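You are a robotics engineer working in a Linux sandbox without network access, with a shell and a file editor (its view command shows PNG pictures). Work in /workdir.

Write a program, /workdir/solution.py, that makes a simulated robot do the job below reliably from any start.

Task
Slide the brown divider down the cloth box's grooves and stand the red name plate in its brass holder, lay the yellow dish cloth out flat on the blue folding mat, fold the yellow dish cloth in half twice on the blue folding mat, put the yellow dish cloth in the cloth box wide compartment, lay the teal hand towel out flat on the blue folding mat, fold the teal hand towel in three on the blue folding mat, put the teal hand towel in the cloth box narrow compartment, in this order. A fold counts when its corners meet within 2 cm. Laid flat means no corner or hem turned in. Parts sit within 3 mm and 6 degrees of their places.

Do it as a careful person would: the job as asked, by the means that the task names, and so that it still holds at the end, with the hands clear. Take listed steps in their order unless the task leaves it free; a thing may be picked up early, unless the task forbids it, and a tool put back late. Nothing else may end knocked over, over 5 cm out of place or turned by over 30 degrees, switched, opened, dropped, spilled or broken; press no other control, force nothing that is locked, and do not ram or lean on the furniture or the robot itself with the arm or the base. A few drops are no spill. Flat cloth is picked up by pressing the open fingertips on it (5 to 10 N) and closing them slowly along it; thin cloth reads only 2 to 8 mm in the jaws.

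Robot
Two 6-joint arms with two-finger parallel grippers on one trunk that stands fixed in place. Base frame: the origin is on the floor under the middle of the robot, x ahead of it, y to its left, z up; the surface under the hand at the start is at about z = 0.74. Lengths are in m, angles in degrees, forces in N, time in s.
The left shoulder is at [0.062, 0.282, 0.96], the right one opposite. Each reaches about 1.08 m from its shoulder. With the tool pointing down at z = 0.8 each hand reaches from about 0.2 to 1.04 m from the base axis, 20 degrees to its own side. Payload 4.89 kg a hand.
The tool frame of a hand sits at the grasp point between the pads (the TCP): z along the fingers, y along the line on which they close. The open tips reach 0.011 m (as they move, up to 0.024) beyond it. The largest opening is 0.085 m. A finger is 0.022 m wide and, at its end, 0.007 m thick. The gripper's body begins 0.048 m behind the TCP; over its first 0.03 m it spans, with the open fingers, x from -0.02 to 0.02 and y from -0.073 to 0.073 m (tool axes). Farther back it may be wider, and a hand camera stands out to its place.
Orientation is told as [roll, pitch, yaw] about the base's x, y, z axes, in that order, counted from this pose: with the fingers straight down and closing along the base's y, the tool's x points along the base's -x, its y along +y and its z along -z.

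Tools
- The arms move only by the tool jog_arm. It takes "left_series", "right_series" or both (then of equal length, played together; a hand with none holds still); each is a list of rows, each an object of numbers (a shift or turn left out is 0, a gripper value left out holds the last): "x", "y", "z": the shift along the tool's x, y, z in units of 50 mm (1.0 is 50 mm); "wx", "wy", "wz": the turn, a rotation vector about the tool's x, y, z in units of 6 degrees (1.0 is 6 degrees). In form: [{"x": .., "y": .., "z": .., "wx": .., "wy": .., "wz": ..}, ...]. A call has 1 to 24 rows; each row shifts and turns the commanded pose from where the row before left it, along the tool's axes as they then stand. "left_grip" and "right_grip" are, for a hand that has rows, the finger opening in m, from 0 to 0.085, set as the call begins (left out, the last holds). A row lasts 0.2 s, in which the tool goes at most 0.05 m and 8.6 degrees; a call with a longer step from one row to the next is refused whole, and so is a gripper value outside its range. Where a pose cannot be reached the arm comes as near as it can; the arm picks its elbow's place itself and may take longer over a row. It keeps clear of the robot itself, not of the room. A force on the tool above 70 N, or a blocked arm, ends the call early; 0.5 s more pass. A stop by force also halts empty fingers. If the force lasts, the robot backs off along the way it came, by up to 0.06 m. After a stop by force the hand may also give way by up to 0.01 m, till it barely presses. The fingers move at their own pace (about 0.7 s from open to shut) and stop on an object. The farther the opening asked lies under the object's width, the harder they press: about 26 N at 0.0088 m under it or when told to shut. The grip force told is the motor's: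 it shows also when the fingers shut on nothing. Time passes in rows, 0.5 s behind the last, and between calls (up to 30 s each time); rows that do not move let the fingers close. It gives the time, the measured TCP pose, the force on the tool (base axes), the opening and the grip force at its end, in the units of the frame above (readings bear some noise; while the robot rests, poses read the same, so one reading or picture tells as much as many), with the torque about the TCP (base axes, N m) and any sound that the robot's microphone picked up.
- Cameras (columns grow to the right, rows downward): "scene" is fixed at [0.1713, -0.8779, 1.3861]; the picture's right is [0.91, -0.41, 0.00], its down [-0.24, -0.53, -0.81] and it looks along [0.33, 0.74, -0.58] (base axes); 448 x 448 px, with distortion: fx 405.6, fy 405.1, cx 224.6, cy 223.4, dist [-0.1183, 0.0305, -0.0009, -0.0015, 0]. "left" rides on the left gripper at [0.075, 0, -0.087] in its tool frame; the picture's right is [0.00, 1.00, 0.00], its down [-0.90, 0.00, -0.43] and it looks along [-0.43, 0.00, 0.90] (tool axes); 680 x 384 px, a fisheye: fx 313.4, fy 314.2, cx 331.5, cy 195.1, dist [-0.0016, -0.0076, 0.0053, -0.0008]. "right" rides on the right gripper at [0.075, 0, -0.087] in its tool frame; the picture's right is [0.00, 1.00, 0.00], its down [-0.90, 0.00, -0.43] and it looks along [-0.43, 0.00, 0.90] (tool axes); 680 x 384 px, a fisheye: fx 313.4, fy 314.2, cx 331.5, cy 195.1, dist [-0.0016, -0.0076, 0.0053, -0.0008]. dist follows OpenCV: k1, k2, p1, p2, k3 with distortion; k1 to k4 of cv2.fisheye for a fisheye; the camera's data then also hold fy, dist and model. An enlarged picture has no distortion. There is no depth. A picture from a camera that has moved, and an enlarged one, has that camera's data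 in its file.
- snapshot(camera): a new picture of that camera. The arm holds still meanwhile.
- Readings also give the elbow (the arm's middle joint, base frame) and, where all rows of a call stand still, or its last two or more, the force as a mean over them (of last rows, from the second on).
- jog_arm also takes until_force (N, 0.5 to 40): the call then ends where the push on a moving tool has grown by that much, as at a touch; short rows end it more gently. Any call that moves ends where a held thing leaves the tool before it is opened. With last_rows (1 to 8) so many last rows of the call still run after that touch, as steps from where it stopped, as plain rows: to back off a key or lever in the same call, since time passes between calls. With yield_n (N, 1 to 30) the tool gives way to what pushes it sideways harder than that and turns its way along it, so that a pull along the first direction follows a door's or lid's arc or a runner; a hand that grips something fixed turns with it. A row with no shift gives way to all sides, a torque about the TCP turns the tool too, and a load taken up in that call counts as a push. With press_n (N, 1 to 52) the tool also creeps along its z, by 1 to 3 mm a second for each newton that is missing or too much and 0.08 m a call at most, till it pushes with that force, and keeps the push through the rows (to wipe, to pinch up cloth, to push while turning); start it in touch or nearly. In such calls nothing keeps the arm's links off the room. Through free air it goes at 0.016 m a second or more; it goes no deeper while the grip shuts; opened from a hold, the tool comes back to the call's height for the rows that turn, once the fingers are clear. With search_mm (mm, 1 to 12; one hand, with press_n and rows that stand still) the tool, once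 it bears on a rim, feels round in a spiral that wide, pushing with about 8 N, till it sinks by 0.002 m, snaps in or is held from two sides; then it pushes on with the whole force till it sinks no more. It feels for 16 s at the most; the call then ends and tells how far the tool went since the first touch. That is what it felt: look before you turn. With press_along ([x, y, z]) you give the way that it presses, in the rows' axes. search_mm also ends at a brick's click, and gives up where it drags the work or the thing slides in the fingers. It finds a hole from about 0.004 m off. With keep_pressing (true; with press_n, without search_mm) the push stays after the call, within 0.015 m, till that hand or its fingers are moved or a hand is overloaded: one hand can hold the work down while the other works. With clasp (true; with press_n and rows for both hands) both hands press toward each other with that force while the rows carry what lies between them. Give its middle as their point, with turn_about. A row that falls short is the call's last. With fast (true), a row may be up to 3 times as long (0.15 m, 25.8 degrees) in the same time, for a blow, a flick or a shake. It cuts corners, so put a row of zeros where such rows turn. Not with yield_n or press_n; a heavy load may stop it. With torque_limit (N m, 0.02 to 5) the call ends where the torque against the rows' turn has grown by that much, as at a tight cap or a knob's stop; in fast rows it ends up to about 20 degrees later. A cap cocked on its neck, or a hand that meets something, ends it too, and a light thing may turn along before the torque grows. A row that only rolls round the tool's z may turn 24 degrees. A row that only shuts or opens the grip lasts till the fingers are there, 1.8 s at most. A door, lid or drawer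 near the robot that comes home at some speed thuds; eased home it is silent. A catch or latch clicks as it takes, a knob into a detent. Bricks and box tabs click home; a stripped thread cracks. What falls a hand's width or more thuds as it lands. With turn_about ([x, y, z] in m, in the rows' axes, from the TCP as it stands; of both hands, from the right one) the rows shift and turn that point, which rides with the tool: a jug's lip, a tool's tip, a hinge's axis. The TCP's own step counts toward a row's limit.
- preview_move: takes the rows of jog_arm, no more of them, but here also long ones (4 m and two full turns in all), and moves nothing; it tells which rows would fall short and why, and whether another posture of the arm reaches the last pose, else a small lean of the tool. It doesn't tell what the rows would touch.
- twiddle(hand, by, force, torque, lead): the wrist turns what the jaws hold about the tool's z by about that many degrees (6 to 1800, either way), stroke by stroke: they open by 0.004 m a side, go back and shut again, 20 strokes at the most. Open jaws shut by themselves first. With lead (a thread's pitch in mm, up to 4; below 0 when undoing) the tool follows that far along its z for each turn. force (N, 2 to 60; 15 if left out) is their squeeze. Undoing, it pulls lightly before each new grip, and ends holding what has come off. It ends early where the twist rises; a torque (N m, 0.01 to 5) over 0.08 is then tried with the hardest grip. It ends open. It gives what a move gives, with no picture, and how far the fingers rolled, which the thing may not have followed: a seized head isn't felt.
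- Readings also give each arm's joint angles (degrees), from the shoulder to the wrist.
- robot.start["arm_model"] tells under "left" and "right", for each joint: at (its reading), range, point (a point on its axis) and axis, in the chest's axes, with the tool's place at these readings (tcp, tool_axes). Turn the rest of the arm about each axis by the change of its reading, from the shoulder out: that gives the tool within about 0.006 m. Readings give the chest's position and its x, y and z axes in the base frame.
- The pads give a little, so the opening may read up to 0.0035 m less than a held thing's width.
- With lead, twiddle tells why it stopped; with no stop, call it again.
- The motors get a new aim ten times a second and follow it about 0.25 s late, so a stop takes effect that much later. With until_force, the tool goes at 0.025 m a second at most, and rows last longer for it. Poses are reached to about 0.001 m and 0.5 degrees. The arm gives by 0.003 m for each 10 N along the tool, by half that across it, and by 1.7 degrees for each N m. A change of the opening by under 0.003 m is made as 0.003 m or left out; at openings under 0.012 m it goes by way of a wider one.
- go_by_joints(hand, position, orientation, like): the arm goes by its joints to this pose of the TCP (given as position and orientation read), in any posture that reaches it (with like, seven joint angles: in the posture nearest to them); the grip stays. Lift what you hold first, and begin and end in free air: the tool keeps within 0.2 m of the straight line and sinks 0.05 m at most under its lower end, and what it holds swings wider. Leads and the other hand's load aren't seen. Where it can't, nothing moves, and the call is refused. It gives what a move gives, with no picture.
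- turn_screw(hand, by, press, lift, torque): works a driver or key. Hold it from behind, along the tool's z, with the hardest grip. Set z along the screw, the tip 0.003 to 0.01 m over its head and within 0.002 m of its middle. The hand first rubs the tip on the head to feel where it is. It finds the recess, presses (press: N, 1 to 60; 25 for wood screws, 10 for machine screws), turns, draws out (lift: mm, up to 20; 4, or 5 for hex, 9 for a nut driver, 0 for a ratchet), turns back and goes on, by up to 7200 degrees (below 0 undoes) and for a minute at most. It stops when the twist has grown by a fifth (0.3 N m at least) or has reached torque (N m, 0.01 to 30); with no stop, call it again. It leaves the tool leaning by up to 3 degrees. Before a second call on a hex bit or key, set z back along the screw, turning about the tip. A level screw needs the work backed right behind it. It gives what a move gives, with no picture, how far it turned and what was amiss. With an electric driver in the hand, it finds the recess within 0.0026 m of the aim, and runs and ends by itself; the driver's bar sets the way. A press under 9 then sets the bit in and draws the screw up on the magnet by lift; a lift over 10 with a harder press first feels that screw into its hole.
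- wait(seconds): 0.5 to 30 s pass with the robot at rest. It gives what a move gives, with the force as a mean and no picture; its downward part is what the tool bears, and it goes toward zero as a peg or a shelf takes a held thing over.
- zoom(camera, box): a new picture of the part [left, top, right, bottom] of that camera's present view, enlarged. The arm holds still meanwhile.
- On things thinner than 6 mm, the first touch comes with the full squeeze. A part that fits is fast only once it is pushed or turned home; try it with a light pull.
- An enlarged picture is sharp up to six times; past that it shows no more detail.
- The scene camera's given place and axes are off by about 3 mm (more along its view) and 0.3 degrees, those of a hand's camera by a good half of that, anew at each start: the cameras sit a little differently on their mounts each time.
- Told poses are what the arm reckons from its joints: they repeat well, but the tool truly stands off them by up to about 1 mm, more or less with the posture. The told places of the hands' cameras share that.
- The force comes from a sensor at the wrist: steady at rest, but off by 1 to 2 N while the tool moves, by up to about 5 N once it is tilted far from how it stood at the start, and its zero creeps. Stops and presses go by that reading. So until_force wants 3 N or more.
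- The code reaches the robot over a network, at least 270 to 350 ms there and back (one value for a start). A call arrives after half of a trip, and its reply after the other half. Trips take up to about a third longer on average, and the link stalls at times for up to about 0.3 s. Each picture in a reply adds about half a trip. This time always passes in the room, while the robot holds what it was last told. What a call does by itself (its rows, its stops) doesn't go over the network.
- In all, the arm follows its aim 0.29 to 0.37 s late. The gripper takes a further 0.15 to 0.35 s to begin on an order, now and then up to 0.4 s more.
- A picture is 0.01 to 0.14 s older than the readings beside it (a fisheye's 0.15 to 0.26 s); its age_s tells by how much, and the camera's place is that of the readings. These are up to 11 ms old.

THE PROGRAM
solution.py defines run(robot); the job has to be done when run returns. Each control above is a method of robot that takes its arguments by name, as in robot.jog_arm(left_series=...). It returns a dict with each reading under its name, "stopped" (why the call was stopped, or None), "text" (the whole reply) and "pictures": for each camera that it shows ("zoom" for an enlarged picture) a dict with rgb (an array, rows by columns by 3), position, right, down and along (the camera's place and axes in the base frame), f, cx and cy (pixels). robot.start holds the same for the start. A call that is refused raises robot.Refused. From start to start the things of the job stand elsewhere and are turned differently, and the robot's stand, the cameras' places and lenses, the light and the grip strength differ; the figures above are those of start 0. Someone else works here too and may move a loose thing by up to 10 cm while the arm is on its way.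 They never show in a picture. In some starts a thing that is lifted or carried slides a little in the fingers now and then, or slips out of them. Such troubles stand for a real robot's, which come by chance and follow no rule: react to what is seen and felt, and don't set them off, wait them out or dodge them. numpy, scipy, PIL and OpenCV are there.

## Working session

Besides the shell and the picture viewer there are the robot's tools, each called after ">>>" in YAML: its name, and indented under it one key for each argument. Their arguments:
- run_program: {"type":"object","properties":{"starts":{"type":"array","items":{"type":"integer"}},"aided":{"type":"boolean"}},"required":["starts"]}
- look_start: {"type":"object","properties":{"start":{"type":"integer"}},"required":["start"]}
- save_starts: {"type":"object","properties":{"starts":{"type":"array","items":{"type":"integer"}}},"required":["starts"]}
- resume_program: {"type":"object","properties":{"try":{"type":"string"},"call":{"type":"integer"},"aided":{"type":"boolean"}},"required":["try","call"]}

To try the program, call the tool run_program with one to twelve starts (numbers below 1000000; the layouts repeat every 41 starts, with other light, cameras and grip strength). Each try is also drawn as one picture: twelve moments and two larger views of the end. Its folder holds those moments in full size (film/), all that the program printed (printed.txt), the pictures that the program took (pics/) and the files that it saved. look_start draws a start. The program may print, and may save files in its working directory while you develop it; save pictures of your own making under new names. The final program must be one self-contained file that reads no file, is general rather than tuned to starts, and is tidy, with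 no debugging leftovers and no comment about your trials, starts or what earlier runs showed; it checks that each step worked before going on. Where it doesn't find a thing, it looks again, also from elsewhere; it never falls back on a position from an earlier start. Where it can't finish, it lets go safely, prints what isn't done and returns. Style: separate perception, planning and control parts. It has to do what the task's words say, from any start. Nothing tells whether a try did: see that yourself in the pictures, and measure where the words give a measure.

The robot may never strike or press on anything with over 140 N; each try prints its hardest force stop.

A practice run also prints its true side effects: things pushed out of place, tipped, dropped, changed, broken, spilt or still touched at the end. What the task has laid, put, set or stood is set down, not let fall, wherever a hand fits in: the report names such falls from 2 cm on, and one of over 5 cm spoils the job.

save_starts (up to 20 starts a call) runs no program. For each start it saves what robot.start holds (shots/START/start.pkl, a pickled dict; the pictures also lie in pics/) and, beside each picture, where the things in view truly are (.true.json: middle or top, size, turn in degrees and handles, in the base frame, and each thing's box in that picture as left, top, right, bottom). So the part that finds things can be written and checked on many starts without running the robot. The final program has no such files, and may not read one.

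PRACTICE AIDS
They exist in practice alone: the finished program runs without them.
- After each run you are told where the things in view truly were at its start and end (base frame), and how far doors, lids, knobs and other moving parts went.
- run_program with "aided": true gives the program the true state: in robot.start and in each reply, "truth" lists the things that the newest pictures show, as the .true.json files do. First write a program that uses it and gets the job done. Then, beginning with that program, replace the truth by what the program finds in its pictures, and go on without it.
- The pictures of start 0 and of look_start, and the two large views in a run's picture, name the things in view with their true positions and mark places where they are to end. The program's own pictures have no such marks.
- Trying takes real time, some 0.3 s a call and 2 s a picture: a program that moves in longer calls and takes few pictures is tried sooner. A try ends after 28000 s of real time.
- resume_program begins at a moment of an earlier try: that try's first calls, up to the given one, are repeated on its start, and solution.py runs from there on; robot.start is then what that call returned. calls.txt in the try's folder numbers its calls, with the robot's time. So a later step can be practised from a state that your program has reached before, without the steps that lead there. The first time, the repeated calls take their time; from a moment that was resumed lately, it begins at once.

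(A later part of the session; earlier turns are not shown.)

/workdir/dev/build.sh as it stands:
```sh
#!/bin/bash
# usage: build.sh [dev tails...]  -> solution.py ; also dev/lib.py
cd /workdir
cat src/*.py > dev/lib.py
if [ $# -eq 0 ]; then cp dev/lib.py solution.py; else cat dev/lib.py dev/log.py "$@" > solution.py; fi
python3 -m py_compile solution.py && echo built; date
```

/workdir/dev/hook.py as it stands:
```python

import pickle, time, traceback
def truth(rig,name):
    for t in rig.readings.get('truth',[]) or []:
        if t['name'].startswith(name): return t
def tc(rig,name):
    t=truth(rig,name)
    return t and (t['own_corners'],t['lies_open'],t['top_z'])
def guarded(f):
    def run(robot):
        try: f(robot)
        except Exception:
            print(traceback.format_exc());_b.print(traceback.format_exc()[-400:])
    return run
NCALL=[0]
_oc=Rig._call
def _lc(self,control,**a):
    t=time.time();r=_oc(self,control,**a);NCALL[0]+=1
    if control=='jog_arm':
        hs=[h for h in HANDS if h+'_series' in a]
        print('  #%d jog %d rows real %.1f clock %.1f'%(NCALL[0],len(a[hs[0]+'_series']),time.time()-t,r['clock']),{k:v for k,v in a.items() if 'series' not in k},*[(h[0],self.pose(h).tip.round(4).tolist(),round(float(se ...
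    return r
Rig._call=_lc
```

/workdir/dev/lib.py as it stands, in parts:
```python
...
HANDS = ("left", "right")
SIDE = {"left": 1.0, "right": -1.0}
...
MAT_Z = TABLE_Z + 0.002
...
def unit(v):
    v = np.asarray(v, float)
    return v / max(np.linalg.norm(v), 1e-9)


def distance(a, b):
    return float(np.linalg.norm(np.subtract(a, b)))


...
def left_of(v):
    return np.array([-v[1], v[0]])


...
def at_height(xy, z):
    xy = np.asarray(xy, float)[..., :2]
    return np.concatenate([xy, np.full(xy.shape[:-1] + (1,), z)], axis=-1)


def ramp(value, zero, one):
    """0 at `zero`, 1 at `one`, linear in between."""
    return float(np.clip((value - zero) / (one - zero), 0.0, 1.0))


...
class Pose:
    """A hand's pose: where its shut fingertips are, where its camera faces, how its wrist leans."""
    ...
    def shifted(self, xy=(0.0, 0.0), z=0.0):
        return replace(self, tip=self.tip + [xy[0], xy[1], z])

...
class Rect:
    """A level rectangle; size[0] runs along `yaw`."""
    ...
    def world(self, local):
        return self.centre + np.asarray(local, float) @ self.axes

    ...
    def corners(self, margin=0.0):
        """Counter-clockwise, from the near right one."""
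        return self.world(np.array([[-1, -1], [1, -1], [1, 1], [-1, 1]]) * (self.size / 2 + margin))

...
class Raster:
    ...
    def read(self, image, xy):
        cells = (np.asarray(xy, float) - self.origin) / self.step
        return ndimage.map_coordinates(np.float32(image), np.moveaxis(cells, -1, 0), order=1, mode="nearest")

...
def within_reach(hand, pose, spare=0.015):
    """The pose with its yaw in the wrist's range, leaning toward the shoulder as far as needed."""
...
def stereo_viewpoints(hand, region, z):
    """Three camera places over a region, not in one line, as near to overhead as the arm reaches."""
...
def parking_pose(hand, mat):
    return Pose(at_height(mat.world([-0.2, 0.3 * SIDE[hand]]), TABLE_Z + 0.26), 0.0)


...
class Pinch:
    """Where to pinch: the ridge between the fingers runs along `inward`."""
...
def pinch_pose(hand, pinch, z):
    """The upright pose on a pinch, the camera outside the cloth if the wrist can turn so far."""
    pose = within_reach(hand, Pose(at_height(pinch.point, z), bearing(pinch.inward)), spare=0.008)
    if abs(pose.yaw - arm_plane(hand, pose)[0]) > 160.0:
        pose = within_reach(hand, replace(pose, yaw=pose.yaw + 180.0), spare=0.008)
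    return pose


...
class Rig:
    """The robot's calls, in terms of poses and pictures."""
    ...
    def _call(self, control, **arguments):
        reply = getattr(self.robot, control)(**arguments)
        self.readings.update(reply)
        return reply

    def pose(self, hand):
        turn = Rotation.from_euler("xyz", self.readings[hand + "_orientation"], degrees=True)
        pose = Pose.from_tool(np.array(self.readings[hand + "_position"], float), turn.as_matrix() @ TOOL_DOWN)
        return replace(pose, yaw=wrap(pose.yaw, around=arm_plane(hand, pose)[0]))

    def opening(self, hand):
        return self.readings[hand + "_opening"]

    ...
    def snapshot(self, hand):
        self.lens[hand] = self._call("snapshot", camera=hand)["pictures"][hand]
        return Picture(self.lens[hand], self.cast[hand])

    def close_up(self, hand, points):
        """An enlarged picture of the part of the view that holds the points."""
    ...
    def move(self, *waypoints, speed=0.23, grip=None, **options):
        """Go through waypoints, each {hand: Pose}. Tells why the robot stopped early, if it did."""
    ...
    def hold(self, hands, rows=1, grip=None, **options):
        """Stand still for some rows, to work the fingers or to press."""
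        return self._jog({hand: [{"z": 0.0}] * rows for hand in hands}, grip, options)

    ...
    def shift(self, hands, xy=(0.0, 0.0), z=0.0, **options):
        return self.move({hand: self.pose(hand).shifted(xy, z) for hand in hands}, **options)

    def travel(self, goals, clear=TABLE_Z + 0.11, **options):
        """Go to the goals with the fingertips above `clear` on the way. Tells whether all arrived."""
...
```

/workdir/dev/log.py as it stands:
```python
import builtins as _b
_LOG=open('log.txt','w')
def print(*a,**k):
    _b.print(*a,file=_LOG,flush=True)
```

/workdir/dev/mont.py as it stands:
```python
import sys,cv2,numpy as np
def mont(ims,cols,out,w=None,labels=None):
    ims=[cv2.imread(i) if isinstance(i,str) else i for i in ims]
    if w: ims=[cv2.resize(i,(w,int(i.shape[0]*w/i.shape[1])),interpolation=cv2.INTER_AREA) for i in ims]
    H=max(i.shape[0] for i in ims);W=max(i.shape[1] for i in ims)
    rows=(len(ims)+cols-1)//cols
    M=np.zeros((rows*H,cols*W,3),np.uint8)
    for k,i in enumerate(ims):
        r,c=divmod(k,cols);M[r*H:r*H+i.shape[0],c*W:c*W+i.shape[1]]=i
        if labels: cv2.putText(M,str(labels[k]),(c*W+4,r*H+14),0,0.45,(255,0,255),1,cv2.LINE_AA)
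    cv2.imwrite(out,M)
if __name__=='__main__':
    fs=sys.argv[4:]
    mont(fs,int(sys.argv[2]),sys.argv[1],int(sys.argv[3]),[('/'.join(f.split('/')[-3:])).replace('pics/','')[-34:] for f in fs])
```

```bash
cd /workdir; cat runs/012_start2/log.txt | cut -c1-260; python3 dev/mont.py /tmp/m.png 3 450 $(ls runs/012_start2/pics/*zoom.png | tail -3)
```

```text
{'name': 'yellow dish cloth', 'centre': [0.664, -0.071, 0.747], 'corners': [[0.525, 0.061, 0.747], [0.531, -0.212, 0.748], [0.764, -0.197, 0.749], [0.786, 0.047, 0.743]], 'top_z': 0.77, 'own_corners': [[0.531, -0.212, 0.748], [0.764, -0.197, 0.749], [0.786, 0.
  #2 jog 21 rows real 4.4 clock 125.6 {'left_grip': 0.0, 'right_grip': 0.0} ('l', [0.7677, 0.0301, 0.761], -137.8, [-0.1, -0.2], [-0.2, -0.7, 0.0], 0.0) ('r', [0.5477, -0.1941, 0.7617], 48.5, [0.1, -0.1], [0.5, 0.3, 0.5], 0.0)  
  #3 jog 4 rows real 3.1 clock 127.5 {'until_force': 3} ('l', [0.7671, 0.0301, 0.7459], -137.8, [-0.1, -0.2], [0.8, 0.3, 2.4], 0.0) ('r', [0.5475, -0.1933, 0.7455], 48.9, [-0.2, 0.3], [0.3, 0.3, 0.6], 0.0)  
  #4 jog 3 rows real 3.2 clock 129.0 {'press_n': 3} ('l', [0.7672, 0.0302, 0.7457], -137.8, [-0.1, -0.2], [1.0, 0.3, 2.9], 0.0) ('r', [0.5475, -0.1937, 0.7438], 48.9, [-0.2, 0.3], [0.3, -0.1, 1.6], 0.0)  
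  #5 jog 4 rows real 3.7 clock 130.8 {'press_n': 3} ('l', [0.7936, 0.0443, 0.7446], -137.8, [-0.0, -0.1], [-2.2, -1.0, 3.0], 0.0) ('r', [0.546, -0.2034, 0.7436], 48.9, [-0.2, 0.2], [0.8, 2.8, 3.0], 0.0)  
([[0.527, -0.218, 0.744], [0.765, -0.196, 0.746], [0.787, 0.045, 0.742], [0.526, 0.063, 0.745]], 0.86, 0.767)
  #7 jog 22 rows real 4.8 clock 136.7 {} ('l', [0.4712, 0.2214, 0.9989], 0.2, [-0.1, 0.4], [0.3, 0.2, 0.1], 0.0) ('r', [0.7228, -0.0808, 1.0795], 0.1, [11.1, 0.1], [-0.4, -0.2, 0.0], 0.0)  
RESULT ([[0.528, -0.217, 0.744], [0.765, -0.196, 0.746], [0.792, 0.047, 0.743], [0.526, 0.063, 0.745]], 0.86, 0.766)
  #9 jog 20 rows real 3.8 clock 142.3 {'left_grip': 0.0, 'right_grip': 0.0} ('l', [0.541, 0.0447, 0.7617], -47.7, [0.3, -0.2], [-0.3, -0.3, 0.3], 0.0) ('r', [0.7478, -0.1771, 0.7611], 132.7, [0.2, -0.2], [0.1, -0.5, 0.5], 0.0)  
  #10 jog 4 rows real 2.7 clock 144.1 {'until_force': 3} ('l', [0.5422, 0.0445, 0.7459], -47.7, [0.1, -0.1], [0.1, -0.6, 0.8], 0.0) ('r', [0.7477, -0.1771, 0.7458], 133.1, [-0.2, 0.1], [0.7, 0.3, 0.2], 0.0)  
  #11 jog 3 rows real 3.7 clock 145.6 {'press_n': 3} ('l', [0.5424, 0.0448, 0.7437], -47.7, [0.1, -0.1], [-0.4, 0.1, 2.8], 0.0) ('r', [0.748, -0.1772, 0.7435], 133.1, [-0.2, 0.1], [-0.4, -0.5, 3.4], 0.0)  
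  #12 jog 7 rows real 5.5 clock 148.0 {'press_n': 3} ('l', [0.5448, 0.045, 0.7439], -47.7, [0.3, -0.2], [-0.7, -0.4, 0.8], 0.0) ('r', [0.7944, -0.2048, 0.743], 133.1, [-0.0, -0.0], [-1.6, 1.8, 3.1], 0.0)  
([[0.529, -0.217, 0.743], [0.8, -0.214, 0.742], [0.795, 0.048, 0.743], [0.528, 0.063, 0.743]], 0.92, 0.761)
  #14 jog 21 rows real 6.0 clock 153.7 {} ('l', [0.4692, 0.2205, 0.9977], 0.1, [-0.2, 0.4], [0.2, -0.1, 0.0], 0.0) ('r', [0.721, -0.0802, 1.0791], 0.2, [10.7, 0.2], [-0.3, 0.1, -0.6], 0.0)  
RESULT ([[0.529, -0.217, 0.743], [0.802, -0.212, 0.745], [0.795, 0.048, 0.743], [0.527, 0.064, 0.745]], 0.92, 0.761)
  #16 jog 21 rows real 5.0 clock 159.5 {'left_grip': 0.0, 'right_grip': 0.0} ('l', [0.7777, 0.0313, 0.7617], -135.8, [-0.2, -0.2], [0.0, -0.2, 0.4], 0.0) ('r', [0.5463, -0.1981, 0.7618], 45.8, [0.1, -0.1], [0.3, 0.5, 0.0], 0.0)  
  #17 jog 4 rows real 3.0 clock 161.2 {'until_force': 3} ('l', [0.7772, 0.0306, 0.7464], -136.3, [0.3, -0.1], [0.3, 0.0, 0.8], 0.0) ('r', [0.5461, -0.1992, 0.7458], 45.8, [0.0, -0.1], [0.3, 0.0, 0.1], 0.0)  
  #18 jog 3 rows real 3.8 clock 162.8 {'press_n': 3} ('l', [0.7772, 0.0306, 0.7448], -136.3, [0.3, -0.1], [-0.3, 0.0, 1.6], 0.0) ('r', [0.5468, -0.1996, 0.7434], 45.8, [-0.1, -0.1], [0.1, -0.3, 2.0], 0.0)  
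  #19 jog 3 rows real 4.0 clock 164.4 {'press_n': 3} ('l', [0.7937, 0.0445, 0.7444], -136.3, [0.4, -0.0], [-1.9, -2.0, 2.8], 0.0) ('r', [0.5453, -0.2033, 0.7432], 45.8, [-0.1, -0.2], [1.0, 2.2, 2.6], 0.0)  
([[0.528, -0.218, 0.743], [0.809, -0.2, 0.747], [0.806, 0.055, 0.742], [0.537, 0.067, 0.744]], 0.91, 0.757)
  #21 jog 22 rows real 6.9 clock 170.4 {} ('l', [0.4687, 0.2203, 0.9965], 0.1, [-0.6, 0.2], [0.5, -0.1, -0.1], 0.0) ('r', [0.723, -0.0804, 1.0789], -0.1, [11.1, 0.2], [-0.6, -0.2, -0.4], 0.0)  
RESULT ([[0.535, -0.213, 0.743], [0.809, -0.2, 0.747], [0.809, 0.057, 0.743], [0.537, 0.067, 0.744]], 0.9, 0.763)
```

View /tmp/m.png

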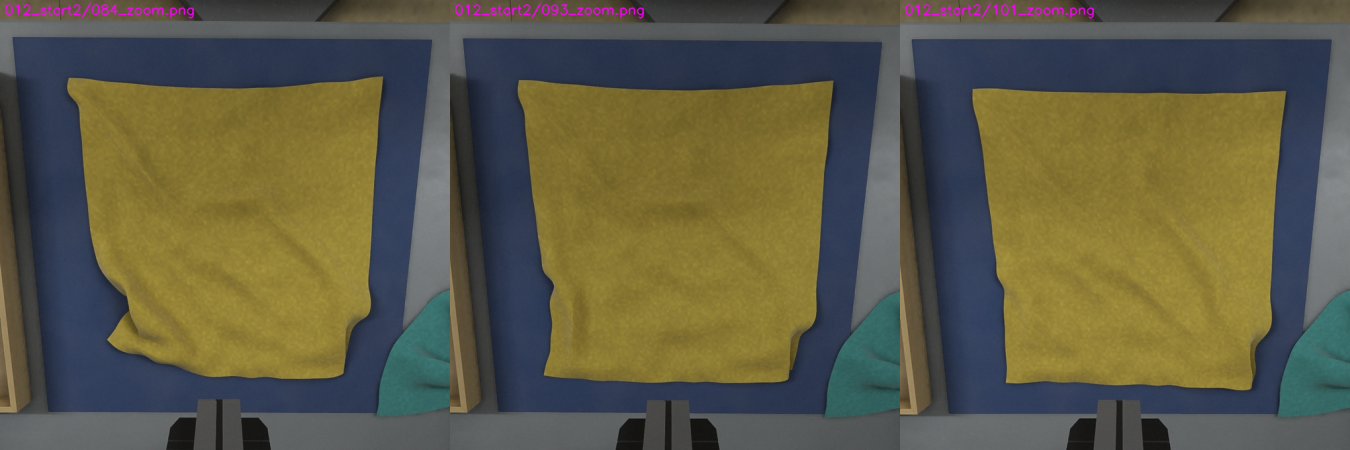

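```bash
cd /workdir && tail -3 runs/012_start2/calls.txt | cut -c1-200 && cat >> dev/hook.py <<'EOF'
def side(rig,point,half=0.07):
    d=rig.robot.start['pictures']['scene']
    A=np.array([d['right'],d['down'],d['along']]);s=A@(np.array(point)-d['position'])
    u=s[:2]/s[2];r2=u@u;u=u*(1+d['dist'][0]*r2+d['dist'][1]*r2*r2)
    c=np.array([d['cx'],d['cy']])+d['f']*u;w=max(20,d['f']*half/s[2])
    box=[int(np.clip(v,0,448)) for v in (*(c-w),*(c+w))]
    try: rig._call('zoom',camera='scene',box=box)
    except Exception as e: print('side',e)
EOF
cat > dev/t4.py <<'EOF'
@guarded
def run(robot):
    rig=Rig(robot)
    mat=Rect(np.array([0.67,-0.08]),np.array([.35,.37]),0.0)
    def look():
        rig.travel({'right':stereo_viewpoints('right',mat.corners(),MAT_Z)[0],'left':parking_pose('left',mat)})
        rig.close_up('right',at_height(mat.corners(0.01),MAT_Z));print('RESULT',tc(rig,'yellow'))
    rig.snapshot('right')
    goal=Rect(mat.centre,np.array([.28,.28]),0.0).corners()
    C=np.array(truth(rig,'yellow')['own_corners'])[:,:2]
    C=np.array([C[np.argmin(np.linalg.norm(C-g,axis=1))] for g in goal])
    src={'left':C[3],'right':C[0]};dst={'left':C[2],'right':C[1]}
    u=unit(src['left']-src['right']);n=-left_of(u)
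    inset=0.022
    P={h:pinch_pose(h,Pinch(src[h]-SIDE[h]*u*0.014+n*inset,-SIDE[h]*u),MAT_Z+0.004) for h in HANDS}
    rig.travel({h:p.shifted(z=0.015) for h,p in P.items()},grip=0.036)
    rig.move(P,speed=0.025,until_force=4)
    rig.hold(HANDS,rows=4,press_n=7)
    side(rig,rig.pose('right').tip)
    rig.hold(HANDS,rows=2,press_n=7,grip=0.0)
    side(rig,rig.pose('right').tip)
    P={h:rig.pose(h) for h in HANDS}
    E={h:dst[h]-SIDE[h]*u*0.014-n*inset for h in HANDS}
    def arc(a):
        s=(1-np.cos(np.radians(a)))/2
        return {h:within_reach(h,Pose(at_height(P[h].tip[:2]+s*(E[h]-P[h].tip[:2]),MAT_Z+0.002+0.008*s+0.10*np.sin(np.radians(a))),P[h].yaw,n*45*ramp(a,60,170))) for h in HANDS}
    rig.move(*[arc(a) for a in range(15,91,15)],speed=0.15)
    side(rig,rig.pose('right').tip-[0,0,0.04],0.15);print(tc(rig,'yellow'))
    rig.move(*[arc(a) for a in range(105,181,15)],speed=0.15)
    side(rig,rig.pose('right').tip);print(tc(rig,'yellow'))
    rig.hold(HANDS,rows=1,grip=0.015)
    side(rig,rig.pose('right').tip);print(tc(rig,'yellow'))
    t=rig.pose('right').tip
    rig.shift(HANDS,xy=n*0.04,z=0.03,speed=0.1)
    side(rig,t);print(tc(rig,'yellow'))
    look()
    side(rig,at_height(mat.world([0.07,0]),MAT_Z),0.15)
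EOF
dev/build.sh dev/hook.py dev/t4.py
```

```text
74 164.7 s snapshot
75 170.4 s jog_arm
76 170.7 s zoom
built
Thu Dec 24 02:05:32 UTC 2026
```

>>> resume_program:
  try: "runs/012_start2"
  call: 76
  aided: true

```text
start 2: the program ran to its end; ended at 179 s after 4 calls; force stops 0; side effects: linen fukin is still touched; picture: runs/013_start2/film.png
truly, at the start (base frame, m): brown divider middle [0.935, -0.202, 0.768], turned -84.0 degrees; red name plate middle [0.994, -0.196, 0.781], turned -84.0 degrees; yellow dish cloth middle [0.603, 0.25, 0.759], its own corners [[0.589, 0.253, 0.741], [0.593, 0.186, 0.741], [0.683, 0.245, 0.741], [0.572, 0.336, 0.741]], 21% lying open; blue folding mat top [0.67, -0.08, 0.742], turned -90.0 degrees; cloth box wide compartment top [0.738, -0.43, 0.746], turned -90.0 degrees; teal hand towel middle [0.812, 0.205, 0.752], its own corners [[0.891, 0.285, 0.773], [0.884, 0.178, 0.741], [0.848, 0.086, 0.743], [0.694, 0.232, 0.742]], 44% lying open; cloth box narrow compartment top [0.584, -0.43, 0.746], turned -90.0 degrees; cloth box middle [0.685, -0.43, 0.758], turned -90.0 degrees
truly, at the end (base frame, m): brown divider middle [0.935, -0.202, 0.768], turned -84.0 degrees; red name plate middle [0.994, -0.196, 0.781], turned -84.0 degrees; yellow dish cloth middle [0.676, -0.067, 0.745], its own corners [[0.535, -0.213, 0.742], [0.809, -0.2, 0.747], [0.809, 0.057, 0.743], [0.537, 0.068, 0.742]], 90% lying open; blue folding mat top [0.67, -0.08, 0.742], turned -90.0 degrees; cloth box wide compartment top [0.738, -0.43, 0.746], turned -90.0 degrees; teal hand towel middle [0.812, 0.205, 0.752], its own corners [[0.891, 0.285, 0.773], [0.884, 0.178, 0.741], [0.848, 0.086, 0.743],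 [0.692, 0.231, 0.742]], 45% lying open; cloth box narrow compartment top [0.584, -0.43, 0.746], turned -90.0 degrees; cloth box middle [0.685, -0.43, 0.758], turned -90.0 degrees; slotted rest middle [0.964, -0.199, 0.749], turned -84.0 degrees
Traceback (most recent call last):
  File "solution.py", line 690, in run
    try: f(robot)
         ~^^^^^^^
  File "solution.py", line 730, in run
    side(rig,rig.pose('right').tip)
    ~~~~^^^^^^^^^^^^^^^^^^^^^^^^^^^
  File "solution.py", line 705, in side
    d=rig.robot.start['pictures']['scene']
      ~~~~~~~~~~~~~~~~~~~~~~~~~~~^^^^^^^^^
KeyError: 'scene'
```

```bash
cd /workdir && python3 - <<'EOF'
s=open('dev/hook.py').read()
s=s.replace("    d=rig.robot.start['pictures']['scene']\n","    if 'scene' not in rig.lens: rig.lens['scene']=rig._call('snapshot',camera='scene')['pictures']['scene']\n    d=rig.lens['scene']\n")
open('dev/hook.py','w').write(s)
EOF
dev/build.sh dev/hook.py dev/t4.py
```

```text
built
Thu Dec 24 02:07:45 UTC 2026
```

>>> resume_program:
  try: "runs/012_start2"
  call: 76
  aided: true

```text
start 2: the program ran to its end; ended at 203 s after 19 calls; force stops 0; side effects: none; picture: runs/014_start2/film.png
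truly, at the start (base frame, m): brown divider middle [0.935, -0.202, 0.768], turned -84.0 degrees; red name plate middle [0.994, -0.196, 0.781], turned -84.0 degrees; yellow dish cloth middle [0.603, 0.25, 0.759], its own corners [[0.589, 0.253, 0.741], [0.593, 0.186, 0.741], [0.683, 0.245, 0.741], [0.572, 0.336, 0.741]], 21% lying open; blue folding mat top [0.67, -0.08, 0.742], turned -90.0 degrees; cloth box wide compartment top [0.738, -0.43, 0.746], turned -90.0 degrees; teal hand towel middle [0.812, 0.205, 0.752], its own corners [[0.891, 0.285, 0.773], [0.884, 0.178, 0.741], [0.848, 0.086, 0.743], [0.694, 0.232, 0.742]], 44% lying open; cloth box narrow compartment top [0.584, -0.43, 0.746], turned -90.0 degrees; cloth box middle [0.685, -0.43, 0.758], turned -90.0 degrees
truly, at the end (base frame, m): brown divider middle [0.935, -0.202, 0.768], turned -84.0 degrees; red name plate middle [0.994, -0.196, 0.781], turned -84.0 degrees; yellow dish cloth middle [0.746, -0.065, 0.748], its own corners [[0.781, -0.207, 0.757], [0.798, -0.203, 0.746], [0.801, 0.071, 0.749], [0.763, 0.055, 0.761]], 42% lying open; blue folding mat top [0.67, -0.08, 0.742], turned -90.0 degrees; cloth box wide compartment top [0.738, -0.43, 0.746], turned -90.0 degrees; teal hand towel middle [0.812, 0.205, 0.752], its own corners [[0.891, 0.285, 0.773], [0.884, 0.178, 0.741], [0.848, 0.086, 0.743], [0.692, 0.231, 0.742]], 45% lying open; cloth box narrow compartment top [0.584, -0.43, 0.746], turned -90.0 degrees; slotted rest middle [0.964, -0.199, 0.749], turned -84.0 degrees
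```

```bash
cd /workdir; R=$(ls -d runs/* | tail -1); cat $R/log.txt | cut -c1-260; python3 dev/mont.py /tmp/m.png 4 380 $(ls $R/pics/*zoom.png | tail -8)
```

```text
  #2 jog 15 rows real 3.8 clock 175.5 {'left_grip': 0.036, 'right_grip': 0.036} ('l', [0.5581, 0.053, 0.7603], -90.3, [0.4, -0.1], [0.2, 0.2, 0.1], 0.036) ('r', [0.5574, -0.1991, 0.7604], 89.7, [0.1, -0.3], [-0.5, 0.1, 0.2], 0.036)  
  #3 jog 3 rows real 1.9 clock 177.1 {'until_force': 4} ('l', [0.5583, 0.0533, 0.7463], -90.2, [-0.1, -0.2], [0.0, 0.2, 0.7], 0.036) ('r', [0.5575, -0.1992, 0.7468], 89.6, [0.0, 0.2], [-0.4, 0.0, 0.1], 0.036)  
  #4 jog 4 rows real 2.5 clock 178.9 {'press_n': 7} ('l', [0.5584, 0.053, 0.7423], -90.3, [-0.2, -0.2], [-1.8, 1.2, 7.8], 0.036) ('r', [0.5573, -0.1993, 0.7418], 89.6, [0.0, 0.2], [-1.0, -0.5, 9.6], 0.036)  
  #7 jog 2 rows real 14.9 clock 186.1 {'left_grip': 0.0, 'right_grip': 0.0, 'press_n': 7} ('l', [0.5587, 0.0526, 0.7442], -90.5, [-0.2, 0.3], [-0.2, 1.0, 7.1], 0.0079) ('r', [0.557, -0.1991, 0.7437], 89.5, [-0.2, 0.3], [-1.0, 0.1, 8.0], 0.0029)  
  #9 jog 8 rows real 8.0 clock 189.2 {} ('l', [0.6724, 0.0479, 0.8447], -90.5, [12.4, -0.3], [-0.3, 0.5, 0.1], 0.0023) ('r', [0.6721, -0.1924, 0.8456], 89.5, [12.3, -0.3], [-0.3, 0.1, -1.0], 0.0023)  
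([[0.671, -0.207, 0.844], [0.797, -0.204, 0.747], [0.802, 0.064, 0.744], [0.657, 0.052, 0.839]], 0.52, 0.857)
  #11 jog 9 rows real 8.4 clock 192.5 {} ('l', [0.7869, 0.0432, 0.7526], -90.6, [24.6, 10.2], [-1.2, 0.3, 2.9], 0.0023) ('r', [0.7871, -0.1865, 0.7521], 89.6, [31.6, -4.4], [0.1, -0.1, 2.9], 0.0023)  
([[0.786, -0.201, 0.751], [0.798, -0.203, 0.746], [0.8, 0.069, 0.75], [0.771, 0.047, 0.753]], 0.41, 0.775)
  #13 jog 1 rows real 3.6 clock 194.6 {'left_grip': 0.015, 'right_grip': 0.015} ('l', [0.7866, 0.0433, 0.752], -90.6, [24.6, 10.2], [0.3, 0.2, 0.3], 0.0151) ('r', [0.787, -0.1854, 0.7513], 89.6, [31.6, -4.4], [-0.6, 0.5, -0.5], 0.0144)  
([[0.779, -0.205, 0.753], [0.799, -0.203, 0.743], [0.8, 0.07, 0.749], [0.764, 0.047, 0.753]], 0.42, 0.773)
  #15 jog 3 rows real 3.8 clock 196.7 {} ('l', [0.8055, 0.0441, 0.7673], -90.0, [24.2, 10.4], [0.2, 0.4, 0.4], 0.0151) ('r', [0.8042, -0.1865, 0.7658], 89.6, [31.3, -4.4], [-0.7, 0.4, -1.3], 0.0144)  
([[0.781, -0.207, 0.757], [0.798, -0.203, 0.746], [0.801, 0.071, 0.749], [0.763, 0.055, 0.761]], 0.42, 0.776)
  #17 jog 15 rows real 3.8 clock 201.4 {} ('l', [0.4707, 0.2225, 0.9992], -0.2, [0.0, 0.3], [-0.3, -0.2, -0.1], 0.0151) ('r', [0.7229, -0.0804, 1.0814], -0.1, [11.0, -0.3], [-0.7, -0.1, -0.2], 0.0144)  
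RESULT ([[0.781, -0.207, 0.757], [0.798, -0.203, 0.746], [0.801, 0.071, 0.749], [0.763, 0.055, 0.761]], 0.42, 0.776)
```

View /tmp/m.png

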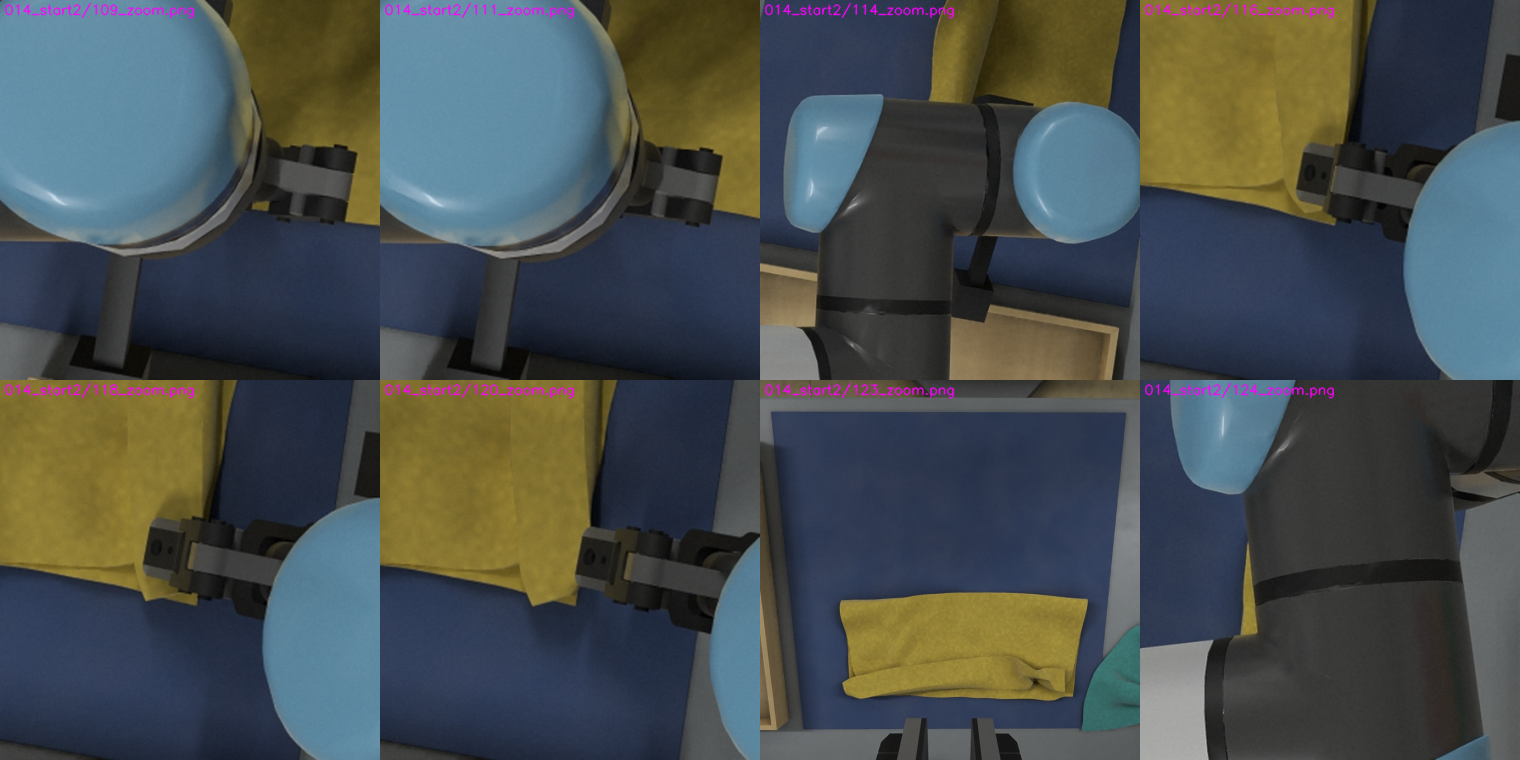

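```bash
cd /workdir && cat > dev/t5.py <<'EOF'
@guarded
def run(robot):
    rig=Rig(robot)
    mat=Rect(np.array([0.67,-0.08]),np.array([.35,.37]),0.0)
    def look():
        rig.travel({'right':stereo_viewpoints('right',mat.corners(),MAT_Z)[0],'left':parking_pose('left',mat)})
        rig.close_up('right',at_height(mat.corners(0.01),MAT_Z));print('RESULT',tc(rig,'yellow'))
    goal=Rect(mat.centre,np.array([.28,.28]),0.0).corners()
    def corners():
        rig.snapshot('right')
        C=np.array(truth(rig,'yellow')['own_corners'])
        return np.array([C[np.argmin(np.linalg.norm(C[:,:2]-g,axis=1))] for g in goal])
    V=[(45,.04,.02),(45,.04,.014),(45,.04,.008),(45,.03,.018),(0,.03,.015),(0,.03,.010),(45,.03,.012),(45,.024,.016),(0,.024,.014),(0,.04,.012)]
    for it in range(5):
        C=corners()[:,:2]
        ks=((3,0),(2,1))[it%2]
        P={};W={}
        for h,k,(phi,w,c) in zip(HANDS,ks,V[2*it:]):
            ax=unit(C[[1,0,3,2][k]]-C[k]);ay=unit(C[3-k]-C[k])
            d=unit(ax+ay) if phi else ax
            p=C[k]+c*d+(0 if phi else 0.011*ay)
            P[h]=pinch_pose(h,Pinch(p,left_of(d)*np.sign(left_of(d)@ay)),MAT_Z+0.004);W[h]=w
        rig.travel({h:p.shifted(z=0.01) for h,p in P.items()},grip=W,clear=MAT_Z+0.05)
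        rig.hold(HANDS,rows=7,press_n=7)
        rig.hold(HANDS,rows=2,press_n=7,grip=0.0)
        o=[rig.opening(h) for h in HANDS]
        C0=corners()
        P={h:rig.pose(h) for h in HANDS}
        rig.shift(HANDS,xy=ax*0.02,z=0.05)
        C1=corners()
        for j,(h,k) in enumerate(zip(HANDS,ks)):
            p=rig.pose(h)
            print('RES',V[2*it+j],o[j],rig.opening(h),'down',((C0[k]-P[h].tip)@P[h].axes*1000).round(),'up',((C1[k]-p.tip)@p.axes*1000).round())
            rig.close_up(h,p.tip+np.array([[.03,.03,0],[-.03,-.03,0],[.03,-.03,0],[-.03,.03,0]]))
        rig.move({h:P[h].shifted(-unit(mat.centre-C[k])*0.012,0.001) for h,k in zip(HANDS,ks)},speed=0.1)
        rig.hold(HANDS,rows=1,grip=0.03)
        rig.shift(HANDS,z=0.04)
    look()
EOF
dev/build.sh dev/hook.py dev/t5.py
```

```text
built
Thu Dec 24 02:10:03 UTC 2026
```

>>> resume_program:
  try: "runs/012_start2"
  call: 76
  aided: true

```text
start 2: the program ran to its end; ended at 273 s after 63 calls; force stops 0; side effects: none; picture: runs/015_start2/film.png
truly, at the start (base frame, m): brown divider middle [0.935, -0.202, 0.768], turned -84.0 degrees; red name plate middle [0.994, -0.196, 0.781], turned -84.0 degrees; yellow dish cloth middle [0.603, 0.25, 0.759], its own corners [[0.589, 0.253, 0.741], [0.593, 0.186, 0.741], [0.683, 0.245, 0.741], [0.572, 0.336, 0.741]], 21% lying open; blue folding mat top [0.67, -0.08, 0.742], turned -90.0 degrees; cloth box wide compartment top [0.738, -0.43, 0.746], turned -90.0 degrees; teal hand towel middle [0.812, 0.205, 0.752], its own corners [[0.891, 0.285, 0.773], [0.884, 0.178, 0.741], [0.848, 0.086, 0.743], [0.694, 0.232, 0.742]], 44% lying open; cloth box narrow compartment top [0.584, -0.43, 0.746], turned -90.0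 degrees; cloth box middle [0.685, -0.43, 0.758], turned -90.0 degrees
truly, at the end (base frame, m): brown divider middle [0.935, -0.202, 0.768], turned -84.0 degrees; red name plate middle [0.994, -0.196, 0.781], turned -84.0 degrees; yellow dish cloth middle [0.661, -0.075, 0.745], its own corners [[0.537, -0.219, 0.743], [0.794, -0.206, 0.743], [0.798, 0.06, 0.754], [0.522, 0.06, 0.743]], 93% lying open; blue folding mat top [0.67, -0.08, 0.742], turned -90.0 degrees; cloth box wide compartment top [0.738, -0.43, 0.746], turned -90.0 degrees; teal hand towel middle [0.812, 0.205, 0.752], its own corners [[0.891, 0.285, 0.773], [0.884, 0.178, 0.741], [0.848, 0.086, 0.743], [0.692, 0.231, 0.742]], 45% lying open; cloth box narrow compartment top [0.584, -0.43, 0.746], turned -90.0 degrees; slotted rest middle [0.964, -0.199, 0.749], turned -84.0 degrees
```

```bash
cd /workdir; R=$(ls -d runs/* | tail -1); grep RES $R/log.txt | cut -c1-260; python3 dev/mont.py /tmp/m.png 6 250 $(ls $R/pics/*zoom.png | tail -11)
```

```text
RES (45, 0.04, 0.02) 0.0023 0.0023 down [ 1. -1. -3.] up [ 1. -1. -4.]
RES (45, 0.04, 0.014) 0.0016 0.0016 down [-0.  0.  0.] up [-0.  0. -0.]
RES (45, 0.04, 0.008) 0.002 0.002 down [ -0.   0. -10.] up [ -0.   1. -12.]
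RES (45, 0.03, 0.018) 0.002 0.002 down [-0. -6.  1.] up [ 0. -6.  6.]
RES (0, 0.03, 0.015) 0.0076 0.002 down [ 16. -15.   1.] up [ 14. -10.  15.]
RES (0, 0.03, 0.01) 0.0023 0.0023 down [11.  0.  0.] up [12.  1.  1.]
RES (45, 0.03, 0.012) 0.002 0.002 down [ -6.   0. -11.] up [ -5.   0. -11.]
RES (45, 0.024, 0.016) 0.0023 0.0023 down [-0. -6.  1.] up [-0. -6.  6.]
RES (0, 0.024, 0.014) 0.0 0.0 down [ 11. -14.   0.] up [  7. -41.  47.]
RES (0, 0.04, 0.012) 0.0023 0.0023 down [12.  1. -1.] up [12.  0. -1.]
RESULT ([[0.537, -0.219, 0.743], [0.794, -0.206, 0.743], [0.798, 0.06, 0.754], [0.522, 0.06, 0.743]], 0.93, 0.757)
```

View /tmp/m.png

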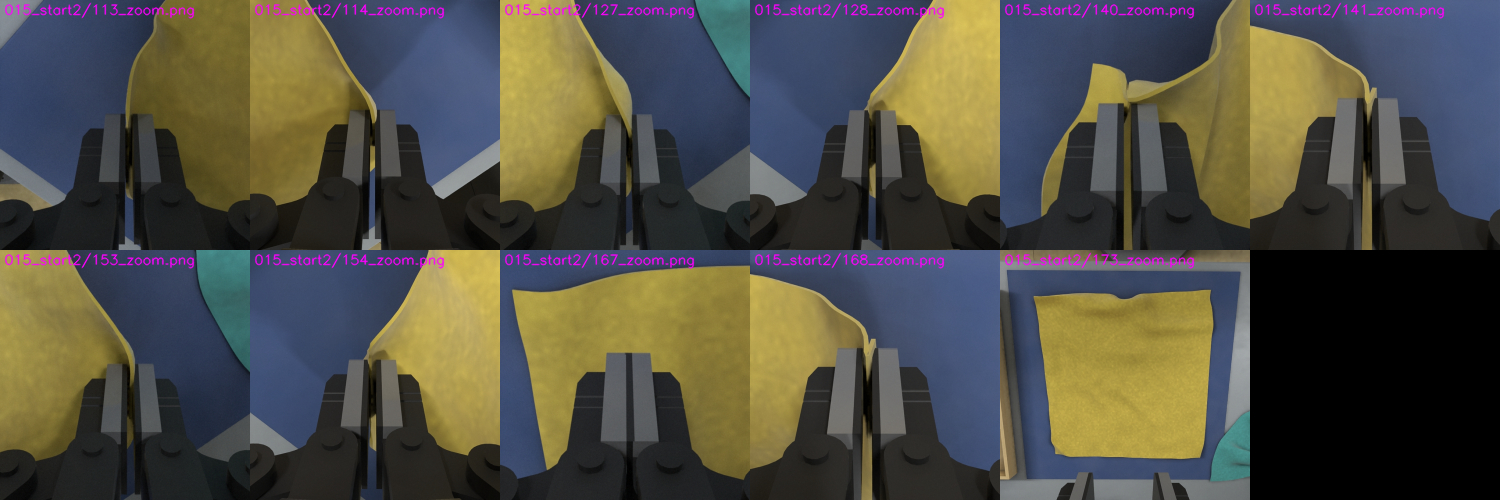

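```bash
cd /workdir && cat > dev/t6.py <<'EOF'
@guarded
def run(robot):
    rig=Rig(robot)
    mat=Rect(np.array([0.67,-0.08]),np.array([.35,.37]),0.0)
    def look():
        rig.travel({'right':stereo_viewpoints('right',mat.corners(),MAT_Z)[0],'left':parking_pose('left',mat)})
        rig.close_up('right',at_height(mat.corners(0.01),MAT_Z));print('RESULT',tc(rig,'yellow'))
    goal=Rect(mat.centre,np.array([.28,.28]),0.0).corners()
    def corners():
        rig.snapshot('right')
        C=np.array(truth(rig,'yellow')['own_corners'])
        return np.array([C[np.argmin(np.linalg.norm(C[:,:2]-g,axis=1))] for g in goal])
    for variant in 'acd':
        C=corners()[:,:2]
        P={}
        for h,k in zip(HANDS,(2,1)):
            d=unit(C.mean(0)-C[k])
            P[h]=pinch_pose(h,Pinch(C[k]+0.014*d,left_of(d)*SIDE[h]),MAT_Z+0.004)
        rig.travel({h:p.shifted(z=0.006) for h,p in P.items()},grip=0.04,clear=MAT_Z+0.05)
        rig.hold(HANDS,rows=6,press_n=7)
        rig.hold(HANDS,rows=2,press_n=7,grip=0.0)
        gap=distance(P['left'].tip,P['right'].tip)
        def pair(x,z,gap,yaw=90,lean=0): return {h:within_reach(h,Pose(at_height(mat.world([x,SIDE[h]*gap/2]),MAT_Z+z),-yaw*SIDE[h],np.array([0,lean*SIDE[h]]))) for h in HANDS}
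        rig.move(pair(0.05,0.15,gap),pair(-0.08,0.30,gap))
        rig.move(pair(-0.08,0.30,0.3),speed=0.025,until_force=3.0)
        gap=distance(rig.pose('left').tip,rig.pose('right').tip)-0.003
        print('RES gap',gap,[rig.opening(h) for h in HANDS])
        if variant=='a':
            rig.move(pair(-0.17,0.28,gap))
            rig.snapshot('right');print('RES hang',tc(rig,'yellow'))
            rig.move(pair(0.10,0.03,gap),pair(0.13,0.004,gap,50),speed=0.15)
        if variant=='c':
            rig.move(pair(-0.23,0.30,gap),pair(-0.23,0.08,gap),pair(-0.17,0.03,gap))
            rig.snapshot('right');print('RES hang',tc(rig,'yellow'))
            rig.move(pair(0.10,0.02,gap),pair(0.13,0.004,gap,50),speed=0.15)
        if variant=='d':
            rig.move(pair(-0.23,0.30,gap),pair(-0.23,0.2,gap),pair(-0.15,0.15,gap))
            rig.snapshot('right');print('RES hang',tc(rig,'yellow'))
            rig.move(pair(0.10,0.03,gap),pair(0.13,0.004,gap,50),speed=0.23)
        rig.hold(HANDS,rows=1,grip=0.03)
        look()
EOF
dev/build.sh dev/hook.py dev/t6.py
```

```text
built
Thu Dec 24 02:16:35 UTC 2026
```

>>> resume_program:
  try: "runs/012_start2"
  call: 76
  aided: true

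```text
start 2: the program ran to its end; ended at 252 s after 36 calls; force stops 0; side effects: none; picture: runs/016_start2/film.png
truly, at the start (base frame, m): brown divider middle [0.935, -0.202, 0.768], turned -84.0 degrees; red name plate middle [0.994, -0.196, 0.781], turned -84.0 degrees; yellow dish cloth middle [0.603, 0.25, 0.759], its own corners [[0.589, 0.253, 0.741], [0.593, 0.186, 0.741], [0.683, 0.245, 0.741], [0.572, 0.336, 0.741]], 21% lying open; blue folding mat top [0.67, -0.08, 0.742], turned -90.0 degrees; cloth box wide compartment top [0.738, -0.43, 0.746], turned -90.0 degrees; teal hand towel middle [0.812, 0.205, 0.752], its own corners [[0.891, 0.285, 0.773], [0.884, 0.178, 0.741], [0.848, 0.086, 0.743], [0.694, 0.232, 0.742]], 44% lying open; cloth box narrow compartment top [0.584, -0.43, 0.746], turned -90.0 degrees; cloth box middle [0.685, -0.43, 0.758], turned -90.0 degrees
truly, at the end (base frame, m): brown divider middle [0.935, -0.202, 0.768], turned -84.0 degrees; red name plate middle [0.994, -0.196, 0.781], turned -84.0 degrees; yellow dish cloth middle [0.688, -0.075, 0.744], its own corners [[0.538, -0.212, 0.743], [0.809, -0.208, 0.75], [0.822, 0.046, 0.756], [0.554, 0.074, 0.743]], 97% lying open; blue folding mat top [0.67, -0.08, 0.742], turned -90.0 degrees; cloth box wide compartment top [0.738, -0.43, 0.746], turned -90.0 degrees; teal hand towel middle [0.812, 0.205, 0.752], its own corners [[0.891, 0.285, 0.773], [0.884, 0.178, 0.741], [0.848, 0.086, 0.743], [0.692, 0.231, 0.742]], 45% lying open; cloth box narrow compartment top [0.584, -0.43, 0.746], turned -90.0 degrees; slotted rest middle [0.964, -0.199, 0.749], turned -84.0 degrees
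```

```bash
cd /workdir; R=$(ls -d runs/* | tail -1); grep -E "RES|until" $R/log.txt | cut -c1-260; python3 dev/mont.py /tmp/m.png 3 400 $(ls $R/pics/*zoom.png | tail -3) $(ls $R/pics/*right.png | tail -5 | sed -n '1p;3p;5p')
```

```text
  #6 jog 7 rows real 4.8 clock 183.6 {'until_force': 3.0} ('l', [0.5903, 0.0372, 1.0373], -89.8, [-0.3, -0.0], [0.2, -4.4, 0.0], 0.0023) ('r', [0.5889, -0.1974, 1.038], 90.0, [-0.5, 0.1], [-0.1, 4.4, -0.2], 0.0023) TOUCH row 3 (left hand): th 
RES gap 0.23164764480934077 [0.0023, 0.0023]
RES hang ([[0.527, -0.225, 0.78], [0.5, -0.197, 1.028], [0.51, 0.022, 1.011], [0.531, 0.058, 0.772]], 0.13, 1.044)
RESULT ([[0.541, -0.203, 0.743], [0.812, -0.204, 0.749], [0.83, 0.036, 0.743], [0.559, 0.082, 0.743]], 0.94, 0.76)
  #18 jog 9 rows real 4.1 clock 210.7 {'until_force': 3.0} ('l', [0.5901, 0.0386, 1.0385], -89.7, [-0.2, -0.3], [0.1, -2.4, 0.1], 0.0076) ('r', [0.5901, -0.1994, 1.0391], 90.0, [0.2, 0.1], [0.0, 2.5, -0.1], 0.0023) TOUCH row 5 (right hand): t 
RES gap 0.2350687445662368 [0.0076, 0.0023]
RES hang ([[0.462, -0.239, 0.535], [0.502, -0.199, 0.778], [0.498, 0.044, 0.778], [0.449, 0.046, 0.513]], 0.24, 0.788)
RESULT ([[0.536, -0.213, 0.743], [0.813, -0.204, 0.749], [0.819, 0.053, 0.754], [0.553, 0.074, 0.743]], 0.97, 0.756)
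  #30 jog 7 rows real 3.7 clock 239.0 {'until_force': 3.0} ('l', [0.5907, 0.0405, 1.0378], -90.0, [0.1, -0.2], [-0.1, -3.0, 0.0], 0.002) ('r', [0.5905, -0.1985, 1.0392], 89.7, [0.0, 0.2], [-0.1, 3.3, 0.2], 0.0023) TOUCH row 3 (right hand): t 
RES gap 0.23597170331475326 [0.002, 0.0023]
RES hang ([[0.494, -0.232, 0.656], [0.52, -0.2, 0.898], [0.521, 0.027, 0.904], [0.493, 0.055, 0.652]], 0.23, 0.911)
RESULT ([[0.538, -0.212, 0.743], [0.809, -0.208, 0.75], [0.822, 0.046, 0.756], [0.554, 0.074, 0.743]], 0.97, 0.758)
```

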